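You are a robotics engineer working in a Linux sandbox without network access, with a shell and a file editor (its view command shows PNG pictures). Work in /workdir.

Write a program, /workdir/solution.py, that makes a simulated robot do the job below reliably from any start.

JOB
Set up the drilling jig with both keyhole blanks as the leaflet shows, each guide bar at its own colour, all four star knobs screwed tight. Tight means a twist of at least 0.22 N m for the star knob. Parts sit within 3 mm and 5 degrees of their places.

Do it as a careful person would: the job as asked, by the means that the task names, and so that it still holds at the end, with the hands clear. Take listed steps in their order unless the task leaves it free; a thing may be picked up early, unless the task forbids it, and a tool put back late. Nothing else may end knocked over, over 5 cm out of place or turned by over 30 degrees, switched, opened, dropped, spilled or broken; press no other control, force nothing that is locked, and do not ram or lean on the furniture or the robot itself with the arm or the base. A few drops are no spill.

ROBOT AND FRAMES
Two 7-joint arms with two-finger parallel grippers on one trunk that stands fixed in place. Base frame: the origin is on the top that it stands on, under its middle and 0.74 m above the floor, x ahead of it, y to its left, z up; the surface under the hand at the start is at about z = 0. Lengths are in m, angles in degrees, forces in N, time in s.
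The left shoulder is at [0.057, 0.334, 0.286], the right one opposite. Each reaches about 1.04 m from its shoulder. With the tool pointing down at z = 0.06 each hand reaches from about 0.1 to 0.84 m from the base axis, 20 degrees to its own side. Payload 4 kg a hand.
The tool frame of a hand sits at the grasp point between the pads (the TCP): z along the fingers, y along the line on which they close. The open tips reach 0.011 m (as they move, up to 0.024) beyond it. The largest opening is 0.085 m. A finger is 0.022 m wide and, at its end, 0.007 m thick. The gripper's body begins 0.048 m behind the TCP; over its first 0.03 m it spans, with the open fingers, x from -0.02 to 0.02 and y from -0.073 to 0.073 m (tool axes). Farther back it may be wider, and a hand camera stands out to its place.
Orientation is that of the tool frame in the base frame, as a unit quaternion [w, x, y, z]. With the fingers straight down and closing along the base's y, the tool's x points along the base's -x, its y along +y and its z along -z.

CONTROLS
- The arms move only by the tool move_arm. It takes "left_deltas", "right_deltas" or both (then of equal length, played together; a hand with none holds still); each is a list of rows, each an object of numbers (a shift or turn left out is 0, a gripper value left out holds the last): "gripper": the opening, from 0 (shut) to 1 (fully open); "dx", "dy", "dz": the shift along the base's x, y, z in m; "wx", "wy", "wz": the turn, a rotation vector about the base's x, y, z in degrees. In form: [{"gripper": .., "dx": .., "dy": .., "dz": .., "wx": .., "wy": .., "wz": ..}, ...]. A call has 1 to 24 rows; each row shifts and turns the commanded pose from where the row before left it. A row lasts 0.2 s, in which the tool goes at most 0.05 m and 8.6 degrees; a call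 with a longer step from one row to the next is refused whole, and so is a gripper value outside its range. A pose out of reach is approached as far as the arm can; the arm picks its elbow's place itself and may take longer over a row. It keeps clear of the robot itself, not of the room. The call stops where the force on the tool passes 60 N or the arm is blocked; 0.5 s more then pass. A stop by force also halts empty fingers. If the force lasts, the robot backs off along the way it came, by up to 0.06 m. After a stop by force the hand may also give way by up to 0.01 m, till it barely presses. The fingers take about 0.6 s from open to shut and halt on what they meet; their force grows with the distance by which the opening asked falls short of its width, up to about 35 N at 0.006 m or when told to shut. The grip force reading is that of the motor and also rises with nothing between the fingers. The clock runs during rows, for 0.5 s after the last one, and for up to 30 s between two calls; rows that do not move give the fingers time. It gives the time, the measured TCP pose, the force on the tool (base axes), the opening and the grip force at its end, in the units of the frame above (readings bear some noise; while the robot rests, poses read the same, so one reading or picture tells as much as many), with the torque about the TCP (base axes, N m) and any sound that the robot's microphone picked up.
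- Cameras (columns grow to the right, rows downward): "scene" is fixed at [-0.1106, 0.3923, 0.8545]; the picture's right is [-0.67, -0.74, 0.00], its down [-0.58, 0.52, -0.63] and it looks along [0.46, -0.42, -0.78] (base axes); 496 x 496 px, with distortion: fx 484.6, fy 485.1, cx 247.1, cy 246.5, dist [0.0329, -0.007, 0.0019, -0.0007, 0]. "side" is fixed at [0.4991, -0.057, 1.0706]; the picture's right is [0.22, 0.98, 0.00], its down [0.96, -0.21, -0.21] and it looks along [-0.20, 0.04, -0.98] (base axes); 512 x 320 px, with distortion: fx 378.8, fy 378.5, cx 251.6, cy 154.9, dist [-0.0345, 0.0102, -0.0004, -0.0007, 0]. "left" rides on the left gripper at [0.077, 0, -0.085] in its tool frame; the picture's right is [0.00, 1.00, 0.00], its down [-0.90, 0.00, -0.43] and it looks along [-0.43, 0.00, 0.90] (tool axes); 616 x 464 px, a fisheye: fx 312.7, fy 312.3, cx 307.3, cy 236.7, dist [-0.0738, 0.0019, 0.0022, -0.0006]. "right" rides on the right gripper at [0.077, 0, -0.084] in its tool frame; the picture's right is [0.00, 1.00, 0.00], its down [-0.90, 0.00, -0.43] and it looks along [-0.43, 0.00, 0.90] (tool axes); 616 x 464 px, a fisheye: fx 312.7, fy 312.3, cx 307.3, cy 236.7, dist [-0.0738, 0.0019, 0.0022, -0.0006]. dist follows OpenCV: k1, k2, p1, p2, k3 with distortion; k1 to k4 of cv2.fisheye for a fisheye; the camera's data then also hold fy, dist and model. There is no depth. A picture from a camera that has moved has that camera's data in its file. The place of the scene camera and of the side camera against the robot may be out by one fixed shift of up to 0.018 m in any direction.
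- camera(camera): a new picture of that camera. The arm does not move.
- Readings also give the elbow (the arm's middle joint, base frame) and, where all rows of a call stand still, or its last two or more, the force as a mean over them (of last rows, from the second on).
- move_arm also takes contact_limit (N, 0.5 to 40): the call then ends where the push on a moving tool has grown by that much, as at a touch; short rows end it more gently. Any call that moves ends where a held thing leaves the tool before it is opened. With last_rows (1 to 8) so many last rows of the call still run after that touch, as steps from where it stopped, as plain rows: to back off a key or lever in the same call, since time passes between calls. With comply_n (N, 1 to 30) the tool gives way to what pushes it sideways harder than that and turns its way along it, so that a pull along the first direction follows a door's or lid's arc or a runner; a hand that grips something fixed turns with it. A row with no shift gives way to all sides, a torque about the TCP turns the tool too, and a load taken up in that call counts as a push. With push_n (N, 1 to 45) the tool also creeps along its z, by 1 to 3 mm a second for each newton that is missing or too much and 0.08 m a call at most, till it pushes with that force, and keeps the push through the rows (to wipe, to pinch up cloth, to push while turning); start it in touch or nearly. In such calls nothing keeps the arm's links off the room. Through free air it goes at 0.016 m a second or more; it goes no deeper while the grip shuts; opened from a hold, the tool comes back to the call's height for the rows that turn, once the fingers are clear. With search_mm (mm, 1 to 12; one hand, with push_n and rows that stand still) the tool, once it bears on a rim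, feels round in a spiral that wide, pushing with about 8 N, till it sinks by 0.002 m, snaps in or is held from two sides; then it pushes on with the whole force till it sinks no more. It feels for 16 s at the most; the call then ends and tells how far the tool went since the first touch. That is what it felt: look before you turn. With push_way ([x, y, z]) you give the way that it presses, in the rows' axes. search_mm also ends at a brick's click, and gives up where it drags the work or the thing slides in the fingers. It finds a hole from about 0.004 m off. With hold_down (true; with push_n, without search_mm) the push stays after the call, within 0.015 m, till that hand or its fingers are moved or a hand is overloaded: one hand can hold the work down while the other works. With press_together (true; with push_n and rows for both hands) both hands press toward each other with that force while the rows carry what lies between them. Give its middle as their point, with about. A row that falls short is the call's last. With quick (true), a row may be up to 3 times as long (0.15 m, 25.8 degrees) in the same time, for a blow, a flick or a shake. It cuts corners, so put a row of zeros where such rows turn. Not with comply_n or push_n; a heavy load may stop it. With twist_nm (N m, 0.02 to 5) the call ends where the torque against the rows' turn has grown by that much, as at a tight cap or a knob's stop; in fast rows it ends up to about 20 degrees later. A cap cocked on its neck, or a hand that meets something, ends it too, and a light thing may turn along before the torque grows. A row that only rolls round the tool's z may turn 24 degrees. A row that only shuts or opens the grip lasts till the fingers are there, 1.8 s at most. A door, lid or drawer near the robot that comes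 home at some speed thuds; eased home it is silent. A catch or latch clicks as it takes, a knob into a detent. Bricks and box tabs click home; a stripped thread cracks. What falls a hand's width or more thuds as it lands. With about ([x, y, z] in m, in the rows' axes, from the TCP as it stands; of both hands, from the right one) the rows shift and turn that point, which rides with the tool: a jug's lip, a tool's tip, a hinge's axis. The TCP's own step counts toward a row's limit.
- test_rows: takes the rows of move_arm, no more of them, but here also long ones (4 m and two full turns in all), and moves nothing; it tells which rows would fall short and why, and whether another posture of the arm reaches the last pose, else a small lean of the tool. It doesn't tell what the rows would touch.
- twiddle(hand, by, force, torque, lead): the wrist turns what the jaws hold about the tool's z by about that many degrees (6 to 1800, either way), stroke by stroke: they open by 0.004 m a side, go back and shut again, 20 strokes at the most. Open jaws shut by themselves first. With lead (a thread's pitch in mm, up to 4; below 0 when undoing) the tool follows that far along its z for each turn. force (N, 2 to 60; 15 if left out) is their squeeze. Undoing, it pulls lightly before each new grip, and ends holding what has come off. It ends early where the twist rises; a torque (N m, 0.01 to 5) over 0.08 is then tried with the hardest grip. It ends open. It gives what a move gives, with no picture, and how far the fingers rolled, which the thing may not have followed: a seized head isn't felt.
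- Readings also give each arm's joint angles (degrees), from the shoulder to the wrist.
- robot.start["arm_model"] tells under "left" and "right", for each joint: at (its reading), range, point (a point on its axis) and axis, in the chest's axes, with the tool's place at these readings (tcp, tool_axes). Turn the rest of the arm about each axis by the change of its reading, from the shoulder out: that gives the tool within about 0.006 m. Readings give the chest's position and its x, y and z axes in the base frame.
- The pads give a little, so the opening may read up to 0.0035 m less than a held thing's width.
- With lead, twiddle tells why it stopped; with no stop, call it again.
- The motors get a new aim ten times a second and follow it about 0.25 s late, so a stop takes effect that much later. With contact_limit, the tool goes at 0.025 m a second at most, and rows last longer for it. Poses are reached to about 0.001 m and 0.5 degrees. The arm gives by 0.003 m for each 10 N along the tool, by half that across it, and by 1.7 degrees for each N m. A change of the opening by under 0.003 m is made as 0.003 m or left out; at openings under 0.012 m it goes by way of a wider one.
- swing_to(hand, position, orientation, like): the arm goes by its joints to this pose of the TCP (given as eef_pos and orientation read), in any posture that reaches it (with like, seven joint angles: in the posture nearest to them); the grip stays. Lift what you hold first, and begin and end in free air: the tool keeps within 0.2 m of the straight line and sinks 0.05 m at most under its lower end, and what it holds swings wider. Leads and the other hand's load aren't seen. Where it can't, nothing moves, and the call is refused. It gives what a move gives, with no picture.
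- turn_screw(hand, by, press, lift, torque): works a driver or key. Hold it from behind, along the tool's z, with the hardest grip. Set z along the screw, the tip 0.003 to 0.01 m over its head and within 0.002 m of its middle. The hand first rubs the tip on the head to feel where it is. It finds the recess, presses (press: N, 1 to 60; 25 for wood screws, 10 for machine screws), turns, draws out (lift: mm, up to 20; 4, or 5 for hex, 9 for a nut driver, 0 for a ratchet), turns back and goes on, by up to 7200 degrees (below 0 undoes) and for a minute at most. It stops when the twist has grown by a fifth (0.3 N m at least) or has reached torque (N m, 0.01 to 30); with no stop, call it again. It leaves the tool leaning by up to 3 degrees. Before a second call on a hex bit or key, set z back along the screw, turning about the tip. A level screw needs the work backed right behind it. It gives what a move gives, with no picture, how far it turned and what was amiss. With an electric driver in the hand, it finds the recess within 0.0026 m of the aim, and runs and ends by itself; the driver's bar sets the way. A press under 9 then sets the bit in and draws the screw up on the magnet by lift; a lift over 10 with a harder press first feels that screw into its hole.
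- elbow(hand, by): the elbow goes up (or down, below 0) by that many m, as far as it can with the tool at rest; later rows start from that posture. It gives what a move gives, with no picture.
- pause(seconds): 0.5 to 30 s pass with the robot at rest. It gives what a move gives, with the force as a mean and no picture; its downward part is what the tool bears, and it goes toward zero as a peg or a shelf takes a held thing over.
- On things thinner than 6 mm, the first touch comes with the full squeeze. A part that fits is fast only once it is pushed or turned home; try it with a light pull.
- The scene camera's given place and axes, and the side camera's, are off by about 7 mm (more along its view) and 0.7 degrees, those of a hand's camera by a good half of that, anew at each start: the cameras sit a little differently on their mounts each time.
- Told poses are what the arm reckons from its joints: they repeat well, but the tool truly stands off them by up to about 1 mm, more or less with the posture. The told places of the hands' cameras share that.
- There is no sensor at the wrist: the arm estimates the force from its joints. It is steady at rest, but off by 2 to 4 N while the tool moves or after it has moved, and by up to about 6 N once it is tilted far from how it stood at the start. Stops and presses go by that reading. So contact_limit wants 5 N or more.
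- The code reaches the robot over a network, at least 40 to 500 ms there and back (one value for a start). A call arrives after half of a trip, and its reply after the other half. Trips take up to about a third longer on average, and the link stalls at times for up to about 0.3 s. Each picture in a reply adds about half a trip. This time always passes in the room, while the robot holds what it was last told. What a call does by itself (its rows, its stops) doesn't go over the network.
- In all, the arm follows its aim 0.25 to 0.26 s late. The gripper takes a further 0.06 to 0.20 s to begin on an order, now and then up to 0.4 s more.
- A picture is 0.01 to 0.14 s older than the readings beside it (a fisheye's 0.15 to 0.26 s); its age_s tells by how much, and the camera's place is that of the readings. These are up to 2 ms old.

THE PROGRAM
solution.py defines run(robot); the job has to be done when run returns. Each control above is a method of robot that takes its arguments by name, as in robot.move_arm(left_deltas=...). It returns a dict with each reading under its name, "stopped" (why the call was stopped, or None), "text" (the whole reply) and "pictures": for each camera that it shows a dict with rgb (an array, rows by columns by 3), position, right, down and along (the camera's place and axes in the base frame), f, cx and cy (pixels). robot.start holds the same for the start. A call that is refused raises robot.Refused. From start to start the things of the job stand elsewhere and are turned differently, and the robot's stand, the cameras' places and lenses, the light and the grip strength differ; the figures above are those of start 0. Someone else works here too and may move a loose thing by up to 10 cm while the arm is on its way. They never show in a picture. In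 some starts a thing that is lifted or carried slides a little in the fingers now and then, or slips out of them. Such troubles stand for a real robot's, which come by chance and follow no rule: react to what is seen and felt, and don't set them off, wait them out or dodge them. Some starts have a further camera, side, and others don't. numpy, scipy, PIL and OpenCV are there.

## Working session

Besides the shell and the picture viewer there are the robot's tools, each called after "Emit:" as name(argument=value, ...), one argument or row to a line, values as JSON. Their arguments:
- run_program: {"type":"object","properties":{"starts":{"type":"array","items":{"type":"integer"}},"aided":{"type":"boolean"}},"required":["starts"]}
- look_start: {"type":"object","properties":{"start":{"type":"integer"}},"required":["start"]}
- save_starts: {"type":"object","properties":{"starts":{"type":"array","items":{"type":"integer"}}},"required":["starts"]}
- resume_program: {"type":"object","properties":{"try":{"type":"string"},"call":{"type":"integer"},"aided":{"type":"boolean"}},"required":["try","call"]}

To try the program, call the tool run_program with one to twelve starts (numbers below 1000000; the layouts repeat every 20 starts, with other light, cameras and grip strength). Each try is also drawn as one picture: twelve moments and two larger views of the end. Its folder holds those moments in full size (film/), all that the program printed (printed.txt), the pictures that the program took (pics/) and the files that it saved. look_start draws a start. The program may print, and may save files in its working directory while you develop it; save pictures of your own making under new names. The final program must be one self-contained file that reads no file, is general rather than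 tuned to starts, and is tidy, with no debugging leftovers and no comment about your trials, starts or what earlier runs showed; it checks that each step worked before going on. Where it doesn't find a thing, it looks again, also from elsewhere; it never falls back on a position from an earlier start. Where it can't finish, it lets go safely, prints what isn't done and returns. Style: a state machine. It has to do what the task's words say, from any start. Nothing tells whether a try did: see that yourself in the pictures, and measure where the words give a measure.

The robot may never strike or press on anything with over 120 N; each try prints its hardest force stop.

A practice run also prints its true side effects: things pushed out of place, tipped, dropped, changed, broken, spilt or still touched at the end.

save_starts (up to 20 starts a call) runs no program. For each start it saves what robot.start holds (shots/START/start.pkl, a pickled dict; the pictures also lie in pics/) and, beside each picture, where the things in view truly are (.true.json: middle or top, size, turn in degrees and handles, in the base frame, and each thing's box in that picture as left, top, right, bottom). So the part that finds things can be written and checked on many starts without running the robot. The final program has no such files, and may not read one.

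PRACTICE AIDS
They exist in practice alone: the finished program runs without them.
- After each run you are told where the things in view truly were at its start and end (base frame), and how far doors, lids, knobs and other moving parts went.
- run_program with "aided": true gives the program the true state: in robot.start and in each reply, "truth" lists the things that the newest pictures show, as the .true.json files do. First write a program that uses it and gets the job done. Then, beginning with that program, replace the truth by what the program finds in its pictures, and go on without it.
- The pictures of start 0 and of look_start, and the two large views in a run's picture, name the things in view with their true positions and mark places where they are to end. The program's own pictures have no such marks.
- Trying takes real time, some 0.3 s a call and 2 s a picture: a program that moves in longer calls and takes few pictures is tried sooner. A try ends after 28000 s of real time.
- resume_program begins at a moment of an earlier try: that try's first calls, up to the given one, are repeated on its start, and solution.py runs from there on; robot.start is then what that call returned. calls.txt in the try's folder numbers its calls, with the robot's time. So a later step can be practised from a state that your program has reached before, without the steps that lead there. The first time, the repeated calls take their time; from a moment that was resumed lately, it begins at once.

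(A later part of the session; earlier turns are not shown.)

```bash
cd /workdir; sed -n 290,325p src/8*; cat src/5*
```

```text
        kind, cell, T = self.step.kind, self.cell, self.sighting.pose
        way = way_out(cell, kind, self.sighting)
        if way is None:
            return State.PASS_OVER
        arm, touch = touching_plan(cell, apply(inverse(cell.plate) @ T, kind.height * UP))
        cell.travel(arm, HOVER @ touch, opening=0.0)
        arm.lower(touch[2, 3] - 4 * MM, 6)
        if abs((arm.T - touch)[2, 3]) > 2.5 * MM:
            raise Setback(f"the {kind.name} isn't where it was")
        arm.move(shift(*way) @ arm.aim, 3 * MM, push_n=7, push_way=[0, 0, -1])
        note(f"   dragged {mm(way)} {mm((arm.T - touch)[:3, 3])} F {arm.force}")  # DEV
        arm.rise(0.05)
        self.strike_off(kind, T)
        self.expect(T[:3, 3] + way)
        self.setbacks += 1
        return State.FIND

    def pass_over(self):
        """Try another part of the same kind first, if there is one."""
        kind = self.step.kind
        leads = self.leads_to(kind)
        leads[:] = leads[1:] + leads[:1]
        self.dismissed += [middle_of(kind, self.sighting.pose)] * (len(leads) > 1)
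        raise Setback(f"no hand can take the {kind.name} from where it is")

    # ------------------------------------------------------------ moving one part

    def pick(self):
        """Measure the part again from just above, go down round it, shut the fingers and lift it."""
        (kind, _, entry, _), cell, (_, arm, grip, T, _) = self.step, self.cell, self.plan_made
        p = self.plan_made; note(f"   plan {arm.name} cost {p.cost:.1f} grip {show(grip.tool @ POINTING_DOWN)}" + f" relay to {show(p.goal)}" * self.relaying)  # DEV
        cell.failed_grips.append(T @ grip.tool)
        cell.travel(arm, HOVER @ T @ grip.tool, opening=grip.width + 2 * grip.gap)
        picture = cell.look()
        if self.in_block:
            fit = measure(PIN_BLOCK, picture, self.block, 3 * MM, cell.pins + placed(PIN.solids, T))

# ---------------------------------------------------------------- one arm

class Setback(Exception):
    """A step did not work; the state machine looks again and retries."""


class Refusal(Setback):
    """The robot did not accept a call, so nothing has moved."""


Posture = namedtuple("Posture", "joints slack links")
ROW_KEYS = ("dx", "dy", "dz", "wx", "wy", "wz")


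def tool_pose(position, yaw, pitch=0.0):
    """A tool that points down; pitch leans its wrist toward the side of its camera."""
    return shift(*position) @ turn(z=yaw) @ turn(y=-pitch) @ POINTING_DOWN


def between(A, B, step):
    """Poses from A (left out) to B, one for each row."""
    way, spin = B[:3, 3] - A[:3, 3], rotation_between(A, B)
    count = int(np.ceil(max(1, np.linalg.norm(way) / step, np.linalg.norm(spin) / (7 * DEG))))
    return [pose(A[:3, 3] + t * way, (turn(*(t * spin)) @ A)[:3, :3]) for t in np.arange(1, count + 1) / count]


def angle_about(axis, a, b):
    return np.arctan2(axis @ np.cross(a, b), a @ b)


class Arm:
    """Moves one hand, and keeps track of the pose that it was last told."""

    def __init__(self, robot, readings, name):
        self.robot, self.readings, self.name = robot, readings, name
        model = robot.start["arm_model"][name]
        chest = pose(robot.start["chest position"], np.array(robot.start["chest axes"]).T)
        points = apply(chest, model["point"] + [model["tcp"]])
        self.hinges = list(zip(points, np.array(model["axis"]) @ chest[:3, :3].T, np.array(model["at"]) * DEG))
        self.tool = chest @ pose(model["tcp"], Rotation.from_matrix(np.array(model["tool_axes"]).T).as_matrix())
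        self.shoulder = np.r_[points[0, :2], points[1, 2]]
        self.upper, self.fore, self.last = np.linalg.norm(np.diff(points[1::2], axis=0), axis=1)
        self.sense = -np.sign(model["axis"][0][2])
        self.aim, self.doubt = self.T, 0.0
        self.mount, self.grey = np.eye(4), np.zeros(3)
        self.plate = None       # the plate's pose as this arm reckons it
        self.calibrated = self.parked = False
        self.shut = False       # the fingers have been told to shut
        self.calls = 0

    @property
    def T(self):
        w, *xyz = self.readings[self.name + "_orientation"]
        return pose(self.readings[self.name + "_eef_pos"], Rotation.from_quat(xyz + [w]).as_matrix())

    @property
    def opening(self):
        return self.readings[self.name + "_opening"]

    @property
    def joints(self):
        return np.array(self.readings[self.name + "_joint angles"]) * DEG

    @property
    def force(self):
        return np.array(self.readings[self.name + "_wrist_force"])

    def bearing(self, T):
        wrist = T[:3, 3] - self.last * T[:3, 2] - self.shoulder
        return np.arctan2(wrist[1], wrist[0])

    def posture(self, T):
        """The joint angles for a tool pose with the elbow up, the reach to spare, and the elbow and wrist."""
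        wrist = T[:3, 3] - self.last * T[:3, 2]
        way = wrist - self.shoulder
        span = np.linalg.norm(way)
        slack = min(span - 0.262, self.upper + self.fore - 0.008 - span, np.hypot(*way[:2]) - 0.1)
        lift = np.arccos(np.clip((span ** 2 + self.upper ** 2 - self.fore ** 2) / (2 * span * self.upper), -1, 1))
        hinge = unit(np.cross(UP, way))
        upper = (turn(*(-lift * hinge))[:3, :3]) @ way / span
        elbow = self.shoulder + self.upper * upper
        fore = unit(wrist - elbow)
        bend = unit(np.cross(fore, T[:3, 2]))
        bend *= np.sign(bend @ hinge + 1e-9)
        joints = np.array([-self.sense * self.bearing(T), angle_about(hinge, UP, upper), 0,
                           angle_about(hinge, upper, fore), self.sense * angle_about(fore, hinge, bend),
                           angle_about(bend, fore, T[:3, 2]), self.sense * angle_about(T[:3, 2], bend, -T[:3, 1])])
        return Posture(joints, min(slack, (112 * DEG - abs(joints[5])) * 0.3), (elbow, wrist))

    def forward(self, joints):
        """The tool's pose, and the elbow and wrist, at these joint angles."""
        T, points = np.eye(4), []
        for (point, axis, zero), angle in zip(self.hinges, joints):
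            points.append(apply(T, point))
            T = T @ shift(*point) @ turn(*((angle - zero) * axis)) @ shift(*-point)
        return T @ self.tool, (points[3], points[5])

    def spine(self, links):
        """Points along the middle of the upper arm and the forearm."""
        elbow, wrist = links
        return np.vstack([np.linspace(self.shoulder, elbow, 7)[2:], np.linspace(elbow, wrist, 7)[1:]])

    def call(self, control, **arguments):
        self.calls += 1
        try:
            reply = getattr(self.robot, control)(**arguments)
        except self.robot.Refused as refusal:
            raise Refusal(f"{control} was refused: {refusal}") from None
        self.readings.update({key: value for key, value in reply.items() if key != "pictures"})
        return reply

    def rows(self, poses):
        steps = zip([self.aim] + poses, poses)
        return [dict(zip(ROW_KEYS, map(float, np.r_[B[:3, 3] - A[:3, 3], rotation_between(A, B) / DEG])))
                for A, B in steps]

    def forget_aim(self):
        self.aim, self.doubt = self.T, 10.0

    def follow(self, poses, free=True, opening=None, **options):
        """Run through the poses, one row each; gives why the arm stopped, or None.

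        After a free move the reading scatters about the aim, so it refines what is known of the aim.
        """
        while poses:
            part, poses = poses[:24], poses[24:]
            rows = self.rows(part)
            if opening is not None:
                rows[0]["gripper"], self.shut = float(np.clip(opening / FULL_OPENING, 0, 1)), opening == 0
            stopped = self.call("move_arm", **{self.name + "_deltas": rows}, **options)["stopped"]
            if stopped or "push_n" in options or "comply_n" in options:
                self.forget_aim()
                return stopped
            self.aim = part[-1]
        if free:
            gain = (self.doubt + 0.05) / (self.doubt + 1.05)
            self.aim = pose(self.aim[:3, 3] + gain * (self.T - self.aim)[:3, 3],
                            (turn(*gain * rotation_between(self.aim, self.T)) @ self.aim)[:3, :3])
            self.doubt = gain
        return None

    def move(self, goal, step=0.025, **options):
        return self.follow(between(self.aim, goal, step), **options)

    def glide(self, goal, step=0.025, **options):
        """A straight move on which nothing should be met."""
        stopped = self.move(goal, step, **options)
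        if stopped:
            raise Setback("stopped on the way: " + stopped)

    def grip(self, opening):
        self.follow([self.aim], free=False, opening=opening)

    def swing(self, goal, joints, splits=3):
        """Go by the joints; a swing that is refused is made in two halves."""
        x, y, z, w = Rotation.from_matrix(goal[:3, :3]).as_quat()
        try:
            stopped = self.call("swing_to", hand=self.name, position=goal[:3, 3].tolist(), orientation=[w, x, y, z],
                                like=(joints / DEG).tolist())["stopped"]
        except Refusal:
            if not splits:
                raise
            halfway = (self.joints + joints) / 2
            self.swing(self.forward(halfway)[0], halfway, splits - 1)
            self.swing(goal, joints, splits - 1)
            return
        self.forget_aim()
        if stopped:
            raise Setback("stopped on the way: " + stopped)

    def press(self, force, **options):
        """Push straight down until the hand sinks no further."""
        self.follow([self.aim] * (2 if options else 10), push_n=force, push_way=[0, 0, -1], **options)

    def rub(self, force, radius):
        """Go twice round a small circle while pushing down."""
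        way = np.vstack([np.tile(circle(radius, corners=8), (2, 1)), np.zeros((3, 2))])
        self.follow([shift(*point) @ self.aim for point in way], push_n=force, push_way=[0, 0, -1])

    def lower(self, z, limit):
        """Go straight down to height z; gives whether something was met before that."""
        return bool(self.move(shift(z=min(z - self.aim[2, 3], -MM)) @ self.aim, 4 * MM, contact_limit=limit))

    def rise(self, by, **options):
        """Go straight up; after a push the aim lies deeper than the hand, so a second move may be needed."""
        goal = shift(z=by) @ self.aim
        for _ in range(2):
            self.glide(goal, 0.01, **options)
            if abs((self.T - goal)[2, 3]) < 3 * MM:
                break

    def solids(self):
        elbow, wrist = self.forward(self.joints)[1]
        return [rod(self.shoulder, elbow, 0.05), rod(elbow, wrist, 0.05)] + placed(HAND_BODY, self.T)
```

```bash
cd /workdir; cat src/3*; cat dev/devhead.py; cat build.py
```

```text
# ---------------------------------------------------------------- pictures

Fit = namedtuple("Fit", "pose score count")


def ramp(value, low, high):
    return np.clip((value - low) / (high - low), 0, 1)


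def doubled(v):
    """Plane vectors with their angles doubled and their lengths squared, so that opposite ones agree."""
    return np.stack([v[..., 0] ** 2 - v[..., 1] ** 2, 2 * v[..., 0] * v[..., 1]], axis=-1)


def grain(layers):
    """Across which direction (doubled) an edge runs at each point of the layers, whichever side is the lighter."""
    slopes = [np.dstack([ndimage.gaussian_filter(layer, 0.6, order=order) for order in ((0, 1), (1, 0))]) for layer in layers]
    power = sum((slope ** 2).sum(axis=2) for slope in slopes)
    usual = (power + ndimage.gaussian_filter(power, 1.5)) / 2 + 0.015 ** 2
    return (sum(map(doubled, slopes)) / usual[..., None]).astype(np.float32)


class Picture:
    """One picture, with its camera's pose corrected by the mount found in calibration."""

    def __init__(self, data, mount=np.eye(4), grey=np.zeros(3), hand=()):
        axes = Rotation.from_matrix(np.array([data["right"], data["down"], data["along"]]).T)
        self.told = pose(data["position"], axes.as_matrix())
        self.T = self.told @ mount
        self.focal = np.array([data["f"], data.get("fy", data["f"])])
        self.centre = np.array([data["cx"], data["cy"]])
        self.dist = list(data.get("dist", [])) + [0.0] * 5
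        self.fisheye = data.get("model") == "fisheye"
        self.image = cv2.GaussianBlur(np.asarray(data["rgb"], np.float32), (0, 0), 0.7)
        self.grey = grey            # the log colour of neutral grey in this camera
        self.hand = list(hand)      # the boxes of the hand that stand in the picture
        self._classes = None

    @property
    def eye(self):
        return self.T[:3, 3]

    def project(self, points):
        x, y, z = np.moveaxis((points - self.eye) @ self.T[:3, :3], -1, 0)
        k = self.dist
        if self.fisheye:
            r = np.hypot(x, y) + 1e-12
            a = np.arctan2(r, z)
            scale = a * np.polyval([k[3], k[2], k[1], k[0], 1], a * a) / r
            u, v = x * scale, y * scale
        else:
            x, y = np.clip([x / np.maximum(z, 1e-3), y / np.maximum(z, 1e-3)], -1.5, 1.5)
            r2 = x * x + y * y
            scale = np.polyval([k[4], k[1], k[0], 1], r2)
            u = x * scale + 2 * k[2] * x * y + k[3] * (r2 + 2 * x * x)
            v = y * scale + 2 * k[3] * x * y + k[2] * (r2 + 2 * y * y)
        return np.stack([u, v], axis=-1) * self.focal + self.centre

    def shows(self, points, blockers=()):
        """Which points lie in the picture and are covered neither by the hand nor by `blockers`."""
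        pixel = self.project(points)
        size = np.array(self.image.shape[1::-1])
        seen = ((pixel > 3) & (pixel < size - 4)).all(axis=-1)
        if self.fisheye:
            seen &= np.linalg.norm((pixel - self.centre) / self.focal, axis=-1) < 0.94
        for box in self.hand + list(blockers):
            seen &= ~box.hides(self.eye, points)
        return seen

    def sample(self, image, pixels):
        pixels = pixels.astype(np.float32)
        return cv2.remap(image, pixels[..., 0], pixels[..., 1], cv2.INTER_LINEAR, borderMode=cv2.BORDER_REPLICATE)

    def colour_at(self, points):
        """The median log colour at those of the points that are in view."""
        pixels = self.project(points[self.shows(points)])
        return np.median(np.log(self.sample(self.image, pixels[None])[0] + 6), axis=0)

    def share(self, colour, points):
        return self.sample(self.classes()[colour], self.project(points)[None]).mean()

    def regrade(self, grey):
        self.grey, self._classes = grey, None

    def classes(self):
        """How much each pixel belongs to each colour class; also the grain of the picture."""
        if self._classes is None:
            log = np.log(self.image + 6) - self.grey
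            red, blue = log[..., 0] - log[..., 1], log[..., 2] - log[..., 1]
            warm, light = red - blue, log.mean(axis=2)
            mat = (warm < -0.07) & (warm > -0.35) & (self.image[..., 2] > 30)
            light = light - np.median(light[mat] if mat.any() else light)
            hue = cv2.GaussianBlur(warm, (0, 0), 1.0)
            gold = ramp(-blue, 0.5, 0.8) * ramp(-red, -0.8, -0.6)
            glare = cv2.dilate(gold, np.ones((7, 7))) * ramp(light, 0.2, 0.45) * ramp(-blue, 0.1, 0.25)
            ridge = cv2.morphologyEx(log[..., 2], cv2.MORPH_TOPHAT, cv2.getStructuringElement(cv2.MORPH_ELLIPSE, (19, 19)))
            self._classes = {
                "red": ramp(red, 0.5, 0.75),
                "blue": ramp(-warm, 0.42, 0.62),
                "wood": ramp(warm, 0.1, 0.24) * ramp(-red, -0.6, -0.45) * ramp(blue, -0.7, -0.5),
                "gold": np.maximum(gold, glare),
                "paper": ramp(light, 0.2, 0.45) * ramp(warm, -0.1, -0.02),
                "dark": ramp(hue, -0.09, 0.0) * ramp(-hue, -0.26, -0.16) * ramp(-light, -0.2, 0.1),
                "mat": ramp(-hue, 0.03, 0.08) * ramp(hue, -0.42, -0.32),
                "steel": ramp(ridge, 0.1, 0.25) * (1 - gold),
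                "grain": grain([light, warm]),
            }
        return self._classes

    def contour(self, rims):
        """Pixels round the silhouette of some cylinders, and outward normals as long as their share of it."""
        pixels = self.project(rims)
        corner = pixels.min(axis=(0, 1)) - 1
        fine = np.round((pixels - corner) * 4).astype(np.int32)
        mask = np.zeros(fine.max(axis=(0, 1))[::-1] + 4, np.uint8)
        for rim in fine:
            cv2.fillConvexPoly(mask, cv2.convexHull(rim), 1)
        line = cv2.findContours(mask, cv2.RETR_EXTERNAL, cv2.CHAIN_APPROX_NONE)[0][0][:, 0]
        normals = (np.roll(line, 4, axis=0) - np.roll(line, -4, axis=0))[::5, ::-1] * [1, -1]
        return line[::5] / 4 + corner, normals / np.linalg.norm(normals, axis=1).sum()

    def likeness(self, kind, T, shifts=np.zeros((1, 3))):
        """How well edges and colours bear out a small part's silhouette, about 0 to 1, at T moved by each shift."""
        line, normals = self.contour(apply(T, RIMS[kind]))
        middle, out, classes = middle_of(kind, T), unit(normals), self.classes()
        pixels = (line + (self.project(middle + shifts) - self.project(middle))[:, None]).astype(np.float32)
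        edge = (self.sample(classes["grain"], pixels) * doubled(out)).sum(axis=2)
        step = self.sample(classes[kind.colour], pixels - 2 * out) - self.sample(classes[kind.colour], pixels + 2 * out)
        return (0.77 * edge + 0.23 * step) @ np.linalg.norm(normals, axis=1)

    def find_edges(self, edges, T, reach, blockers=()):
        """The model's edge points in view; for each, the pixel and normal of the edge near it, and whether there is one."""
        points, normals = apply(T, edges.points), edges.normals @ T[:3, :3].T
        facing = (normals * unit(self.eye - points)).sum(axis=1) > 0.03
        use = self.shows(points, blockers) & ~(edges.walled & facing)
        points, normals = points[use], normals[use]
        if not use.any():
            return points, points[:, :2], points[:, :2], use[use]
        pixel = self.project(points)
        along = self.project(points + MM * np.cross(T[:3, 2], normals)) - pixel
        across = unit(along[:, ::-1] * [1, -1])
        across *= np.sign(((self.project(points + MM * normals) - pixel) * across).sum(axis=1))[:, None]
        steps = np.arange(-reach - 1.5, reach + 1.51, 0.5)
        profile = self.sample(self.image, pixel[:, None] + steps[:, None] * across[:, None])
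        profile = (profile * edges.tones[use][:, None]).sum(axis=2)
        drop, steps = profile[:, :-4] - profile[:, 4:], steps[2:-2]
        best = (drop * (1 - 0.4 * (steps / steps[-1]) ** 2))[:, 1:-1].argmax(axis=1) + 1
        before, peak, after = (drop[np.arange(len(best)), best + i] for i in (-1, 0, 1))
        offset = steps[best] + 0.25 * (before - after) / np.minimum(before - 2 * peak + after, -1e-6)
        found = (peak > 4) & (np.abs(offset - steps[best]) < 0.6)
        return edges.points[use], pixel + np.where(found, offset, 0)[:, None] * across, across, found

    def misfit(self, marks, T):
        points, pixel, across, found = marks
        return ((self.project(apply(T, points)) - pixel) * across).sum(axis=1)[found]

    def fit(self, edges, start, spread, reaches=(7, 4, 2, 2), blockers=(), frame=None):
        """Move a model from `start` on to the edges in the picture.

        `spread` says how freely it may shift and turn in its own axes, or in those of `frame`.
        """
        frame = start if frame is None else frame
        spread, step, inside = np.asarray(spread, float), np.zeros(6), inverse(frame) @ start

        def moved(by):
            return nudged(frame, by) @ inside

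        for reach in reaches:
            marks = self.find_edges(edges, moved(step), reach, blockers)
            if marks[3].sum() < 6:
                return Fit(start, 0.0, len(marks[3]))
            slope = np.stack([self.misfit(marks, moved(step + 1e-5 * axis)) for axis in np.eye(6)], axis=1)
            error = self.misfit(marks, moved(step))
            slope = (slope - error[:, None]) / 1e-5
            change = np.zeros(6)
            for _ in range(6):
                weight = 2.0 / (1 + ((error + slope @ change) / max(0.4, reach / 4)) ** 2)
                change = np.linalg.solve((slope.T * weight) @ slope + np.diag(spread ** -2),
                                         -(slope.T * weight) @ error - step / spread ** 2)
            step += change
        good = np.abs(self.misfit(marks, moved(step))) < 1.0
        return Fit(moved(step), good.sum() / len(marks[3]), len(marks[3]))


class Grid:
    """A level, square lattice of points; index (i, j) runs along the base's x and y."""

    def __init__(self, centre, half, pitch):
        self.pitch, count = pitch, int(half / pitch)
        self.corner = np.asarray(centre[:2]) - count * pitch
        line = np.arange(2 * count + 1) * pitch
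        self.xy = self.corner + np.stack(np.meshgrid(line, line, indexing="ij"), axis=-1)

    def points(self, z):
        return np.dstack([self.xy, np.full(self.xy.shape[:2], z)])

    def heights(self, boxes):
        """How high the upright boxes reach over each point."""
        tops = [(box.T[2, 3] + box.half[2]) * (box.distance(self.points(box.T[2, 3]).reshape(-1, 3)) < 0) for box in boxes]
        return np.max(tops, axis=0).reshape(self.xy.shape[:2])

    def lay(self, picture, z, *colours, blockers=()):
        """The picture's colour classes as they fall on the plane at height z, then where it shows that plane."""
        points = self.points(z)
        pixels = picture.project(points)
        return [picture.sample(picture.classes()[colour], pixels) for colour in colours] + [picture.shows(points, blockers)]

    def stencil(self, outlines, yaw, half):
        """A kernel that is 1 inside the turned outlines."""
        count = int(half * MM / self.pitch) + 1
        kernel = np.zeros((2 * count + 1,) * 2, np.uint8)
        for outline in outlines:
            corners = outline @ turn(z=yaw)[:2, :2].T * MM / self.pitch + count
            cv2.fillPoly(kernel, [np.round(corners[:, ::-1] * 16).astype(np.int32)], 1, shift=4)
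        return kernel.astype(np.float32)

    def match(self, layers, yaws):
        """Slide and turn a pattern over the lattice; gives the best score and turn at each point.

        Each layer is a map of +1, -1 or 0 (unseen), the outlines where it should be +1, and those where it should be -1.
        """
        half = max(np.linalg.norm(outline, axis=1).max() for _, on, off in layers for outline in on + off)
        scores = []
        for yaw in yaws:
            score = 0
            for signs, on, off in layers:
                inside = self.stencil(on, yaw, half)
                outside = self.stencil(off, yaw, half) * (1 - inside)
                kernel = inside / inside.sum() - outside / outside.sum()
                score = score + cv2.filter2D(signs, -1, kernel, borderType=cv2.BORDER_CONSTANT)
            scores.append(score / (2 * len(layers)))
        return np.max(scores, axis=0), yaws[np.argmax(scores, axis=0)]

    def peaks(self, score, yaw, least, spacing):
        """Scores and poses of the local maxima, best first."""
        tops = np.argwhere((score > least) & (score == ndimage.maximum_filter(score, 5)))
        kept = []
        for i, j in sorted(tops, key=lambda top: -score[tuple(top)]):
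            T = planar(*self.xy[i, j], yaw[i, j])
            if all(apart(T, other) > spacing for _, other in kept):
                kept.append((float(score[i, j]), T))
        return kept


def signed(share, seen):
    return ((2 * share - 1) * seen).astype(np.float32)



# DEVTOOLS
import pickle, time, os
LOG = []
def note(*a): print(*a)
def quiet():
    global note, print
    import builtins
    f = open('notes.txt', 'w')
    def note(*a): builtins.print(*a, file=f, flush=True)
    def print(*a, **k): builtins.print(*a, **k) if k else note(*a)
def mm(v): return '[' + ' '.join(f'{x * 1e3:.1f}' for x in np.ravel(v)) + ']'
def show(T): return mm(T[:3, 3]) + '[' + ' '.join(f'{x / DEG:.1f}' for x in rotation_between(np.eye(4), T)) + ']'
class Logged:
    def __init__(s, robot):
        s.r = robot; s.start = robot.start; s.Refused = robot.Refused; s.n = 0; s.f = open('log.txt', 'w')
    def __getattr__(s, name):
        def call(**k):
            s.n += 1
            d = {a: (f"{len(v)}rows " + ' '.join(f"{q}={sum(r.get(q, 0) for r in v) * (1e3 if q[0] == 'd' else 1):.1f}" for q in ROW_KEYS) + f" g={v[0].get('gripper')}" if a.endswith('deltas') else np.round(v, 3).tolist() if isinstance(v, (list, float)) else v) for a, v in k.items()}
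            try: r = getattr(s.r, name)(**k)
            except s.Refused as e:
                print(s.n, name, d, 'REFUSED', e, file=s.f, flush=True); raise
            h = k.get('hand') or k.get('camera') or ('left' if 'left_deltas' in k else 'right' if 'right_deltas' in k else getattr(s, '__dict__').get('h', 'left')); s.h = h
            if name not in ('pause', 'camera') and h + '_eef_pos' in r:
                extra = ' | '.join(l for l in r['text'].split('\n') if not l.split(':')[0].strip() in r and l.strip())
                print(s.n, f"t={r['clock']}", name, d, '->', mm(r[h + '_eef_pos']), 'F', r[h + '_wrist_force'], 'M', r[h + '_ft_torque'], 'open', r[h + '_opening'], 'q', r[h + '_joint angles'], extra, file=s.f, flush=True)
            elif name == 'camera': print(s.n, 'camera', h, file=s.f, flush=True)
            return r
        return call
def skip_to(job, left):
    while len(job.done) < 20 - left or (job.todo and any(job.step is o for o in job.done) and len(job.done) not in (6, 16)):
        s = job.todo.pop(0); job.book([o for o in job.done if o is not s] + [s])
import sys,glob,re,pickle
src=''.join(open(f).read() for f in sorted(glob.glob('src/*.py')))
if sys.argv[1:]==['final']:
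    out=''.join(l for l in src.splitlines(True) if not l.rstrip().endswith('# DEV'))
else:
    res=open(sys.argv[1],'rb').read() if sys.argv[1:] else None
    if sys.argv[2:]:
        d=pickle.loads(res); d['n']=int(sys.argv[2]); d['arm']=sys.argv[3]
        for a in d['arms'].values(): a['parked']=False
        res=pickle.dumps(d)
    if res: print('resume at call',pickle.loads(res)['n'])
    out=src+open('dev/devhead.py').read()+f'RESUME = {res!r}\n'+open('dev/devtail.py').read()
compile(out,'solution.py','exec'); open('solution.py','w').write(out)
```

```bash
cd /workdir; for d in runs/039_*; do echo "== $d"; cat $d/printed.txt | cut -c1-160 | head -50; done
```

```text
== runs/039_start141
left 0 cpu 402
== runs/039_start144
left 0 cpu 337
== runs/039_start145
left 0 cpu 627
== runs/039_start146
left 0 cpu 777
== runs/039_start147
left 10 cpu 201
== runs/039_start148
== runs/039_start151
== runs/039_start152
left 0 cpu 355
== runs/039_start153
left 0 cpu 366
== runs/039_start156
left 0 cpu 376
== runs/039_start158
left 0 cpu 400
== runs/039_start159
left 0 cpu 448
```

```bash
cd /workdir; cat dev/devtail.py; for d in runs/039_*; do echo "== $d"; grep -vE '^(   |==)' $d/notes.txt | cut -c1-170 | head -40; done
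```

```text
def checkpoint(job, state):
    if state in (State.NEXT_STEP,) or SAVE_ALL:
        r = job.robot
        job.robot = job.cell.robot = None
        for a in job.cell.arms: a.robot = None
        album = job.album
        for p in album: p._classes = None
        try:
            s = job.sighting; job.sighting = None
            d = dict(n=r.n, state=state.name, todo=20 - len(job.done), plate=job.cell.plate, leaflets=[(b.T, b.half) for b in job.cell.leaflets],
                     arms={a.name: dict(mount=a.mount, grey=a.grey, plate=a.plate, parked=a.parked, calibrated=a.calibrated) for a in job.cell.arms},
                     arm=job.cell.arm.name, mount={a.name: a.mount for a in job.cell.arms}, grey={a.name: a.grey for a in job.cell.arms})
            pickle.dump(d, open('cal.pkl', 'wb')); f = f'ck{len(job.done):02d}.pkl'; os.path.exists(f) or pickle.dump(d, open(f, 'wb'))
        finally:
            job.robot = job.cell.robot = r; job.sighting = s
            for a in job.cell.arms: a.robot = r
SAVE_ALL = False

def run(robot):
    t0 = time.process_time()
    robot = Logged(robot); quiet()
    job = Job(robot)
    if RESUME:
        d = pickle.loads(RESUME); c = job.cell
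        robot.n = d['n']; c.plate, c.leaflets = d['plate'], [Box(*b) for b in d['leaflets']]
        for a in c.arms:
            a.__dict__.update(d['arms'][a.name])
            if a.name == d['arm']: c.arm = a
        skip_to(job, d['todo'])
        job.run(State.SURVEY)
    else:
        job.run()
    import builtins; builtins.print('left', 20 - len(job.done), 'cpu', round(time.process_time() - t0))
== runs/039_start141
left camera: [-1.1 2.1 -4.9] plate [264.3 40.8 -0.2][-0.0 -0.0 0.0] 0.17 3
right camera: [4.9 3.4 -9.6] plate [264.1 39.7 -0.3][-0.0 -0.1 0.1] 0.16 3
PICK: the fingers didn't close on the star knob
== runs/039_start144
left camera: [2.6 3.4 -0.5] plate [262.1 -10.2 -0.1][-0.0 -0.0 0.1] 0.16 3
right camera: [2.8 4.2 6.3] plate [264.1 -9.9 0.1][0.0 -0.0 -0.4] 0.14 3
LINE_UP: the backing strip isn't held as it should be
LINE_UP: the backing strip isn't held as it should be
LINE_UP: the backing strip isn't held as it should be
SET_DOWN: swing_to was refused: it found no way there; nothing moved
TIGHTEN: the knob doesn't go down its thread
== runs/039_start145
left camera: [-1.5 -3.7 5.0] plate [315.0 89.4 0.2][0.0 -0.0 -0.1] 0.17 3
right camera: [6.1 1.6 -0.1] plate [313.3 90.7 -0.0][0.1 0.0 -0.6] 0.15 3
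LINE_UP: stopped on the way: stopped (left hand): the held thing left the tool; the commanded pose is now the measured one
MISSING: the locating pin isn't in its place
== runs/039_start146
left camera: [-0.5 2.4 0.1] plate [214.5 125.2 -0.0][0.0 -0.0 -45.0] 0.12 3
right camera: [0.9 -2.0 -5.6] plate [214.7 124.4 -0.1][0.0 -0.0 -45.2] 0.14 3
LINE_UP: stopped on the way: stopped (left hand): the held thing left the tool; the commanded pose is now the measured one
PICK: stopped on the way: stopped in row 6 (left hand): the held thing left the tool; the commanded pose is now the measured one
LINE_UP: stopped on the way: stopped (right hand): the held thing left the tool; the commanded pose is now the measured one
SET_DOWN: stopped on the way: stopped (left hand): the held thing left the tool; the commanded pose is now the measured one
looking from elsewhere: swing_to was refused: it found no way there; nothing moved
looking from elsewhere: swing_to was refused: it found no way there; nothing moved
MAKE_ROOM: no hand can look there
PICK: swing_to was refused: it found no way there; nothing moved
== runs/039_start147
left camera: [-2.2 2.3 -3.4] plate [313.7 -109.0 -0.1][0.0 -0.0 -0.2] 0.17 3
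right camera: [1.1 1.4 0.6] plate [313.8 -110.1 0.0][0.0 -0.1 0.4] 0.16 3
PICK: the hand fell short
Not done: red guide bar, blue guide bar, drill bush, drill bush, drill bush, drill bush, star knob, star knob, star knob, star knob
== runs/039_start148
left camera: [2.9 5.2 -0.0] plate [315.0 389.6 -0.1][-0.0 -0.1 0.0] 0.16 3
right camera: [0.7 1.2 2.3] plate [314.6 389.4 0.0][-0.0 -0.0 -0.4] 0.16 3
== runs/039_start151
left camera: [-0.9 2.5 5.3] plate [314.4 -9.6 0.1][0.0 -0.0 0.1] 0.14 3
right camera: [3.0 0.3 -1.5] plate [313.8 -10.0 -0.0][-0.0 -0.0 -0.0] 0.15 3
PICK: the locating pin isn't where it was
== runs/039_start152
left camera: [-3.2 0.3 -0.7] plate [264.5 -59.2 -0.0][0.0 -0.1 -0.5] 0.17 3
right camera: [1.0 0.4 1.4] plate [263.9 -60.7 0.0][-0.0 -0.0 -0.3] 0.17 3
== runs/039_start153
left camera: [0.7 1.9 -7.8] plate [314.4 90.5 -0.2][-0.0 -0.1 -0.1] 0.17 3
right camera: [-0.6 -1.4 0.4] plate [314.2 89.1 0.0][-0.1 -0.1 -0.3] 0.16 3
PICK: the fingers didn't close on the star knob
== runs/039_start156
left camera: [-5.5 -1.8 0.3] plate [263.4 41.4 0.0][0.0 -0.0 -0.0] 0.16 3
right camera: [1.8 -2.3 -1.3] plate [264.3 38.7 0.0][-0.0 -0.1 -0.3] 0.17 3
LINE_UP: stopped on the way: stopped (right hand): the held thing left the tool; the commanded pose is now the measured one
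== runs/039_start158
left camera: [-0.4 1.8 -4.2] plate [313.5 -110.5 -0.1][-0.0 -0.0 0.2] 0.16 3
right camera: [4.8 0.2 2.1] plate [313.7 -109.9 0.0][-0.0 -0.0 -0.3] 0.19 3
LINE_UP: stopped on the way: stopped in row 4 (right hand): the held thing left the tool; the commanded pose is now the measured one
== runs/039_start159
left camera: [7.2 -1.3 1.8] plate [314.2 -10.9 0.1][-0.0 -0.0 -0.2] 0.19 3
right camera: [1.2 -2.5 -4.2] plate [313.6 -9.6 -0.1][0.0 -0.0 -0.2] 0.17 3
PICK: the red guide bar isn't where it was
PICK: stopped on the way: stopped in row 5 (right hand): the held thing left the tool; the commanded pose is now the measured one
START_THREAD: the thread hasn't caught
```

```bash
cd /workdir; cat dev/b1.py dev/b2.py; cat runs/041*/notes.txt | cut -c1-200 | tail -30; cat runs/041*/printed.txt | tail -30 | cut -c1-200; for d in runs/039_* runs/03[3-8]_*; do [ -f $d/notes.txt ] && (echo -n "$d: "; awk '/^== /{p=($3 ~ /red|blue|bar|guide/)} p && /down |searched|felt|pressed/{ if ($1=="felt") printf "F%s ", $2; else {match($0,/\] \[[^]]*\]/); s=substr($0,RSTART,RLENGTH); n=split(s,a," "); printf "%s%s ", substr($1,1,1), a[n]}}' $d/notes.txt; echo); done
```

```text
def rub(arm, force, radius):
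    way = np.vstack([np.tile(circle(radius, corners=8), (2, 1)), np.zeros((3, 2))])
    arm.follow([shift(*p) @ arm.aim for p in way], push_n=force, push_way=[0, 0, -1])
def touch(job, c, place, acts=()):
    jig, c.jig = c.jig, BARE_JIG
    arm, T = touching_plan(c, np.array(place) * MM); c.jig = jig
    c.travel(arm, shift(z=0.03) @ T, opening=0.0)
    arm.lower(T[2, 3] - 4 * MM, 6)
    note('touch', place, mm((arm.T - T)[:3, 3]), arm.force)
    for f, r in acts:
        rub(arm, f, r * MM) if r else arm.press(f)
        note('   press', f, r, mm((arm.T - T)[:3, 3]), arm.force)
    arm.rise(0.035)
def body(job, c):
    arm = c.arm; arm.forget_aim(); top = arm.T; home = shift(z=0.0735 - top[2, 3]) @ top
    arm.grip(0.031); arm.lower(home[2, 3] + 0.002, 7); arm.grip(0.0); note('gripped', mm((arm.T - home)[:3, 3]), arm.opening)
    for f, r in ((8, 2), (8, 3), (12, 4)):
        rub(arm, f, r * MM); note('rub', f, r, mm((arm.T - home)[:3, 3]), arm.force)
    arm.press(12, search_mm=4); note('search', mm((arm.T - home)[:3, 3]), arm.force)
    arm.grip(0.03); arm.rise(0.05)
    touch(job, c, (47, 0, 57))
    c.view(apply(c.plate, [0.047, 0.0, 0]), 0.25); truth(job, 'bar', 'blank')
def body(job, c):
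    job.todo = job.todo[:2]
    job.surveys = 1
    job.leads = {BARS['red']: [Lead(BARS['red'], np.array([0.382, -0.151, 0]))], BARS['blue']: [Lead(BARS['blue'], np.array([0.346, -0.171, 0]))]}
    job.run(State.NEXT_STEP)
gripped [0.4 -0.1 1.4] 0.024
rub 8 2 [1.0 0.2 -0.3] [-0.8 -0.8  8.5]
rub 8 3 [1.0 -1.0 -0.2] [-3.  -2.4  8.2]
rub 12 4 [1.0 -0.8 -0.4] [-2.5 -3.5 13.4]
search [-0.1 0.7 -1.4] [-2.3  2.  10.3]
touch (47, 0, 57) [-0.1 -0.6 0.1] [-1.1 -0.3  2.2]
  T {'name': 'keyhole blank', 'centre': [0.315, -0.11, 0.033], 'yaw': -90.0, 'tilt': 0, 'foot_top_z': [0.028, 0.038]}
  T {'name': 'blue guide bar', 'centre': [0.333, -0.345, 0.014], 'yaw': -91.0, 'tilt': 0, 'foot_top_z': [0.0, 0.029]}
  T {'name': 'keyhole blank', 'centre': [0.315, -0.11, 0.042], 'yaw': -90.0, 'tilt': 0, 'foot_top_z': [0.038, 0.047]}
  T {'name': 'red guide bar', 'centre': [0.361, -0.11, 0.043], 'yaw': -90.0, 'tilt': 0, 'foot_top_z': [0.028, 0.057]}
runs/039_start141: d-1.8] F-0.4 d-1.2] F-0.3 
runs/039_start144: d3.0] F2.8 p F-0.0 d-0.4] F0.2 
runs/039_start145: d-0.3] F0.5 d-0.4] F0.2 
runs/039_start146: d-0.6] F0.1 d-1.1] F0.2 
runs/039_start147: d1.0] F2.5 p F2.7 p F2.4 p F2.7 p F2.6 p F2.4 p F2.7 p F2.7 p F2.6 p 
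runs/039_start148: 
runs/039_start151: 
runs/039_start152: d-0.8] F-0.5 d3.2] d2.6] F-0.2 
runs/039_start153: d14.2] d4.5] s-1.0] d-1.0] F0.2 d-0.2] F0.1 
runs/039_start156: d-1.0] F-0.0 d-0.4] F-0.1 
runs/039_start158: d2.6] F2.4 p F2.5 p F2.6 p F2.5 p F-0.2 d-0.8] F-0.0 
runs/039_start159: d-0.6] F-0.1 d3.1] d3.1] s-1.3] d-1.3] F-0.4 
runs/033_start102: 
runs/033_start103: d4.5] d4.4] s-0.5] d-0.5] d-0.3] 
runs/033_start106: d0.0] d2.2] 
runs/033_start107: d-0.0] d21.8] d21.8] s1.4] d1.4] 
runs/033_start110: d3.6] d3.5] s-1.3] d-1.3] d3.3] d-1.2] 
runs/033_start112: d3.9] d-0.4] d0.1] 
runs/033_start113: 
runs/033_start114: d3.9] d3.9] s-1.0] d-1.0] d-0.7] 
runs/033_start115: d-0.4] d-0.2] 
runs/033_start116: d3.0] d-0.4] 
runs/033_start117: d-0.5] d2.5] 
runs/033_start118: 
runs/034_start116: 
runs/035_start116: 
runs/036_start112: 
runs/037_start121: 
runs/037_start122: d-1.0] F-0.2 d-1.1] F0.1 
runs/037_start125: 
runs/037_start126: 
runs/037_start127: 
runs/037_start128: 
runs/037_start131: 
runs/037_start132: 
runs/037_start133: 
runs/037_start136: 
runs/037_start138: 
runs/037_start139: 
runs/038_start133: d14.1] d13.7] s-1.3] d-1.3] F-0.4 d14.3] d14.2] s-0.7] d-0.7] F-0.1 
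```

```bash
cd /workdir; grep -n -B6 -A3 -E "isn't held|refused|doesn't go" runs/039_start144/notes.txt | cut -c1-190 | head -90
```

```text
74-   backing strip [18.2 -233.3 -0.3][-0.0 0.0 -92.4] 1.00 156
75-   plan left cost 6.2 grip [-0.0 -23.8 26.9][7.9 -7.9 89.8]
76-   again [-0.5 0.3 -0.5][-0.1 0.0 -0.1] 0.99 149
77-   gripped 30.1 off [0.6 0.1 0.2][0.0 -0.5 0.1]
78-   at seat [-0.2 -0.1 -0.2] 0.99 163 open 30.1 call 296
79-   held [-0.8 1.3 1.0][-0.2 -0.6 0.2] 0.46 0.47 0.39 92
80:LINE_UP: the backing strip isn't held as it should be
81-   recover call 296 at [214.8 -35.1 109.8][7.9 -8.3 89.9] open 30.1
82-   set down [-0.4 0.1 0.3]
83-   backing strip [18.1 -233.2 -0.1][0.0 0.0 87.6] 0.99 156
84-   plan left cost 8.1 grip [-0.0 28.0 25.3][-0.0 -0.0 -90.0]
85-   again [0.3 -0.2 -0.2][0.0 -0.0 -0.1] 0.98 149
86-   gripped 30.1 off [0.1 -0.6 0.1][-0.2 -0.0 0.0]
87-   at seat [-0.0 0.2 -0.3] 0.99 155 open 30.1 call 332
88-   held [-0.7 1.2 0.9][-0.2 -0.7 0.3] 0.49 0.36 0.42 69
89:LINE_UP: the backing strip isn't held as it should be
90-   recover call 332 at [215.1 -38.3 108.0][0.1 0.1 90.0] open 30.1
91-   set down [-0.2 -0.9 -0.1]
92-   backing strip [17.9 -234.2 0.0][0.0 0.0 87.0] 0.98 156
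93-   plan left cost 9.8 grip [-0.0 23.8 26.9][-7.9 -7.9 -89.8]
94-   again [0.8 -0.5 -0.7][0.1 -0.0 -0.1] 1.00 149
95-   gripped 30.1 off [0.2 0.1 0.5][0.0 0.1 -0.3]
96-   at seat [-0.2 0.1 -0.2] 0.99 162 open 30.1 call 364
97-   held [-0.4 1.2 0.4][-0.2 0.5 0.2] 0.38 0.35 0.28 91
98:LINE_UP: the backing strip isn't held as it should be
99-   recover call 364 at [214.8 -33.6 109.0][7.8 -8.0 90.2] open 30.1
100:SET_DOWN: swing_to was refused: it found no way there; nothing moved
101-   recover call 374 at [-35.1 -195.5 180.0][0.8 -7.0 -12.8] open 30.1
102-   set down [-0.8 -0.9 0.4]
103-   backing strip [17.5 -234.8 -0.0][0.0 0.0 86.6] 0.99 156
--
222-   at seat [0.1 -0.3 -0.0] 0.97 101 open 30.4 call 721
223-   down [0.2 0.2 -0.2] [0.3 -0.4 10.4] F [1.1 0.5 1.5]
224-   down [0.2 0.2 -0.2] [0.2 -0.3 10.4] F [-0.4  0.   0.5]
225-   turned [0.4 0.2 7.4] q7 49
226-   pulled [0.4 0.2 7.4]
227-   twiddle [0.9 0.6 7.0] 850.0 None
228:TIGHTEN: the knob doesn't go down its thread
229-   recover call 727 at [310.2 -91.9 105.8][0.3 -0.8 -85.1] open 45.1
230-   felt 5.5
231-   twiddle [1.5 1.9 3.9] 1000.0 None
```

```bash
cd /workdir; grep -nE "^==|^[A-Za-z]|plan|studied" runs/039_start146/notes.txt | cut -c1-170 | head -120
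```

```text
1:left camera: [-0.5 2.4 0.1] plate [214.5 125.2 -0.0][0.0 -0.0 -45.0] 0.12 3
2:right camera: [0.9 -2.0 -5.6] plate [214.7 124.4 -0.1][0.0 -0.0 -45.2] 0.14 3
3:== 0 locating pin call 76
5:   plan left cost 0.0 grip [-0.0 0.0 52.1][0.0 -0.0 0.0]
11:== 1 locating pin call 101
13:   plan left cost 0.0 grip [-0.0 0.0 52.1][0.0 -0.0 0.0]
19:== 2 locating pin call 126
21:   plan left cost 0.0 grip [-0.0 0.0 52.1][0.0 -0.0 0.0]
24:LINE_UP: stopped on the way: stopped (left hand): the held thing left the tool; the commanded pose is now the measured one
27:   plan left cost 0.0 grip [-0.0 0.0 52.1][0.0 -0.0 0.0]
33:== 3 locating pin call 167
35:   plan right cost 1.5 grip [-0.0 0.0 52.1][0.0 -0.0 0.0]
41:== 4 locating pin call 197
43:   plan right cost 0.0 grip [-0.0 0.0 52.1][0.0 -0.0 0.0]
49:== 5 locating pin call 222
52:   studied 3 [231.9 17.2 22.7] tilt 90 level 19.0 0.93
53:   plan right cost 11.5 grip [-24.2 -0.0 46.9][-99.3 -0.0 150.1]
60:== 6 locating pin call 265
62:== 6 locating pin call 270
64:== 6 locating pin call 275
66:== 6 locating pin call 280
68:== 6 locating pin call 285
70:== 6 backing strip call 290
72:   plan right cost 2.6 grip [-0.0 -22.0 25.3][-0.0 -0.0 -90.0]
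79:== 7 backing strip call 315
81:   plan right cost 4.3 grip [-0.0 22.0 25.3][-0.0 -0.0 -90.0]
88:== 8 keyhole blank call 340
90:   plan right cost 0.4 grip [-4.2 -27.5 27.2][-0.0 -0.0 -5.0]
97:== 9 keyhole blank call 366
99:   plan left cost 3.6 grip [-2.5 -27.6 28.8][15.3 -0.7 174.4]
106:== 10 red guide bar call 397
108:   plan left cost 3.0 grip [-0.0 -22.0 44.7][0.0 -0.0 90.0]
116:== 11 blue guide bar call 423
118:   plan left cost 7.8 grip [-0.0 31.9 47.1][-15.7 -15.7 -89.0]
121:PICK: stopped on the way: stopped in row 6 (left hand): the held thing left the tool; the commanded pose is now the measured one
124:   plan left cost 8.6 grip [-0.0 25.9 47.1][-15.7 -15.7 -89.0]
132:== 12 drill bush call 473
134:   studied 3 [352.0 17.2 10.5] tilt 0 level 0.0 1.00
135:   plan right cost 4.9 grip [4.0 0.0 35.1][0.0 -0.0 0.0]
138:LINE_UP: stopped on the way: stopped (right hand): the held thing left the tool; the commanded pose is now the measured one
141:   studied 3 [336.3 32.0 7.6] tilt 90 level 0.0 0.86
142:   plan left cost 9.8 grip [-19.7 2.6 10.5][-61.5 -80.2 80.2] relay to [103.0 -34.9 7.6][-23.5 87.8 23.5]
147:   studied 3 [112.3 -30.9 7.6] tilt 90 level 0.0 0.94
148:   plan left cost 5.7 grip [-20.0 -0.0 26.7][-108.3 -0.0 143.8]
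155:== 13 drill bush call 581
159:   studied 3 [386.9 161.8 10.5] tilt 0 level 0.0 1.04
160:   plan left cost 2.3 grip [-0.0 0.0 35.1][0.0 -0.0 0.0]
168:== 14 drill bush call 626
172:   studied 3 [495.4 119.6 10.5] tilt 0 level 0.0 1.04
173:   plan right cost 3.9 grip [-0.0 0.0 35.1][0.0 -0.0 0.0]
184:== 15 drill bush call 680
186:   studied 3 [180.3 -165.2 10.5] tilt 0 level 0.0 1.04
187:   plan left cost 5.6 grip [-1.9 0.0 36.6][0.0 -10.0 0.0]
196:== 16 drill bush call 728
198:== 16 drill bush call 732
200:== 16 drill bush call 736
202:== 16 star knob call 740
204:   studied 3 [448.8 186.2 14.0] tilt 0 level 0.0 0.92
205:   plan right cost 0.6 grip [-0.0 0.0 41.8][0.0 -0.0 0.0]
216:== 17 star knob call 779
218:   studied 3 [214.5 -121.1 14.0] tilt 0 level 0.0 0.87
219:   plan left cost 2.0 grip [-0.0 0.0 41.8][0.0 -0.0 0.0]
230:== 18 star knob call 823
232:   studied 3 [561.8 202.3 14.0] tilt 0 level 0.0 0.97
233:   plan left cost 0.1 grip [-0.0 0.0 41.8][0.0 -0.0 0.0] relay to [454.5 203.7 0.0][0.0 0.0 150.0]
236:SET_DOWN: stopped on the way: stopped (left hand): the held thing left the tool; the commanded pose is now the measured one
239:   studied 3 [477.8 200.3 14.0] tilt 0 level 0.0 0.95
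240:   plan right cost 2.2 grip [-0.0 0.0 41.8][0.0 -0.0 0.0]
251:== 19 star knob call 897
253:   studied 3 [135.2 -276.2 14.4] tilt 0 level 0.4 0.87
254:looking from elsewhere: swing_to was refused: it found no way there; nothing moved
255:looking from elsewhere: swing_to was refused: it found no way there; nothing moved
256:MAKE_ROOM: no hand can look there
259:   studied 3 [135.1 -276.5 14.0] tilt 0 level 0.0 0.89
260:   plan left cost 6.8 grip [-8.8 0.0 43.4][0.0 -10.0 0.0] relay to [141.4 -74.9 0.0][-0.0 -0.0 -150.0]
261:PICK: swing_to was refused: it found no way there; nothing moved
264:   studied 3 [135.1 -276.2 14.0] tilt 0 level 0.0 0.88
265:   plan left cost 6.7 grip [-5.8 0.0 44.2][0.0 -30.0 0.0] relay to [-8.1 -146.5 0.0][0.0 0.0 180.0]
270:   studied 3 [-8.5 -146.2 14.0] tilt 0 level 0.0 0.91
271:   plan left cost 3.5 grip [-0.0 0.0 41.8][0.0 -0.0 0.0]
285:== 20 drill bush call 1054
287:== 20 drill bush call 1058
289:== 20 drill bush call 1063
291:== 20 drill bush call 1068
```

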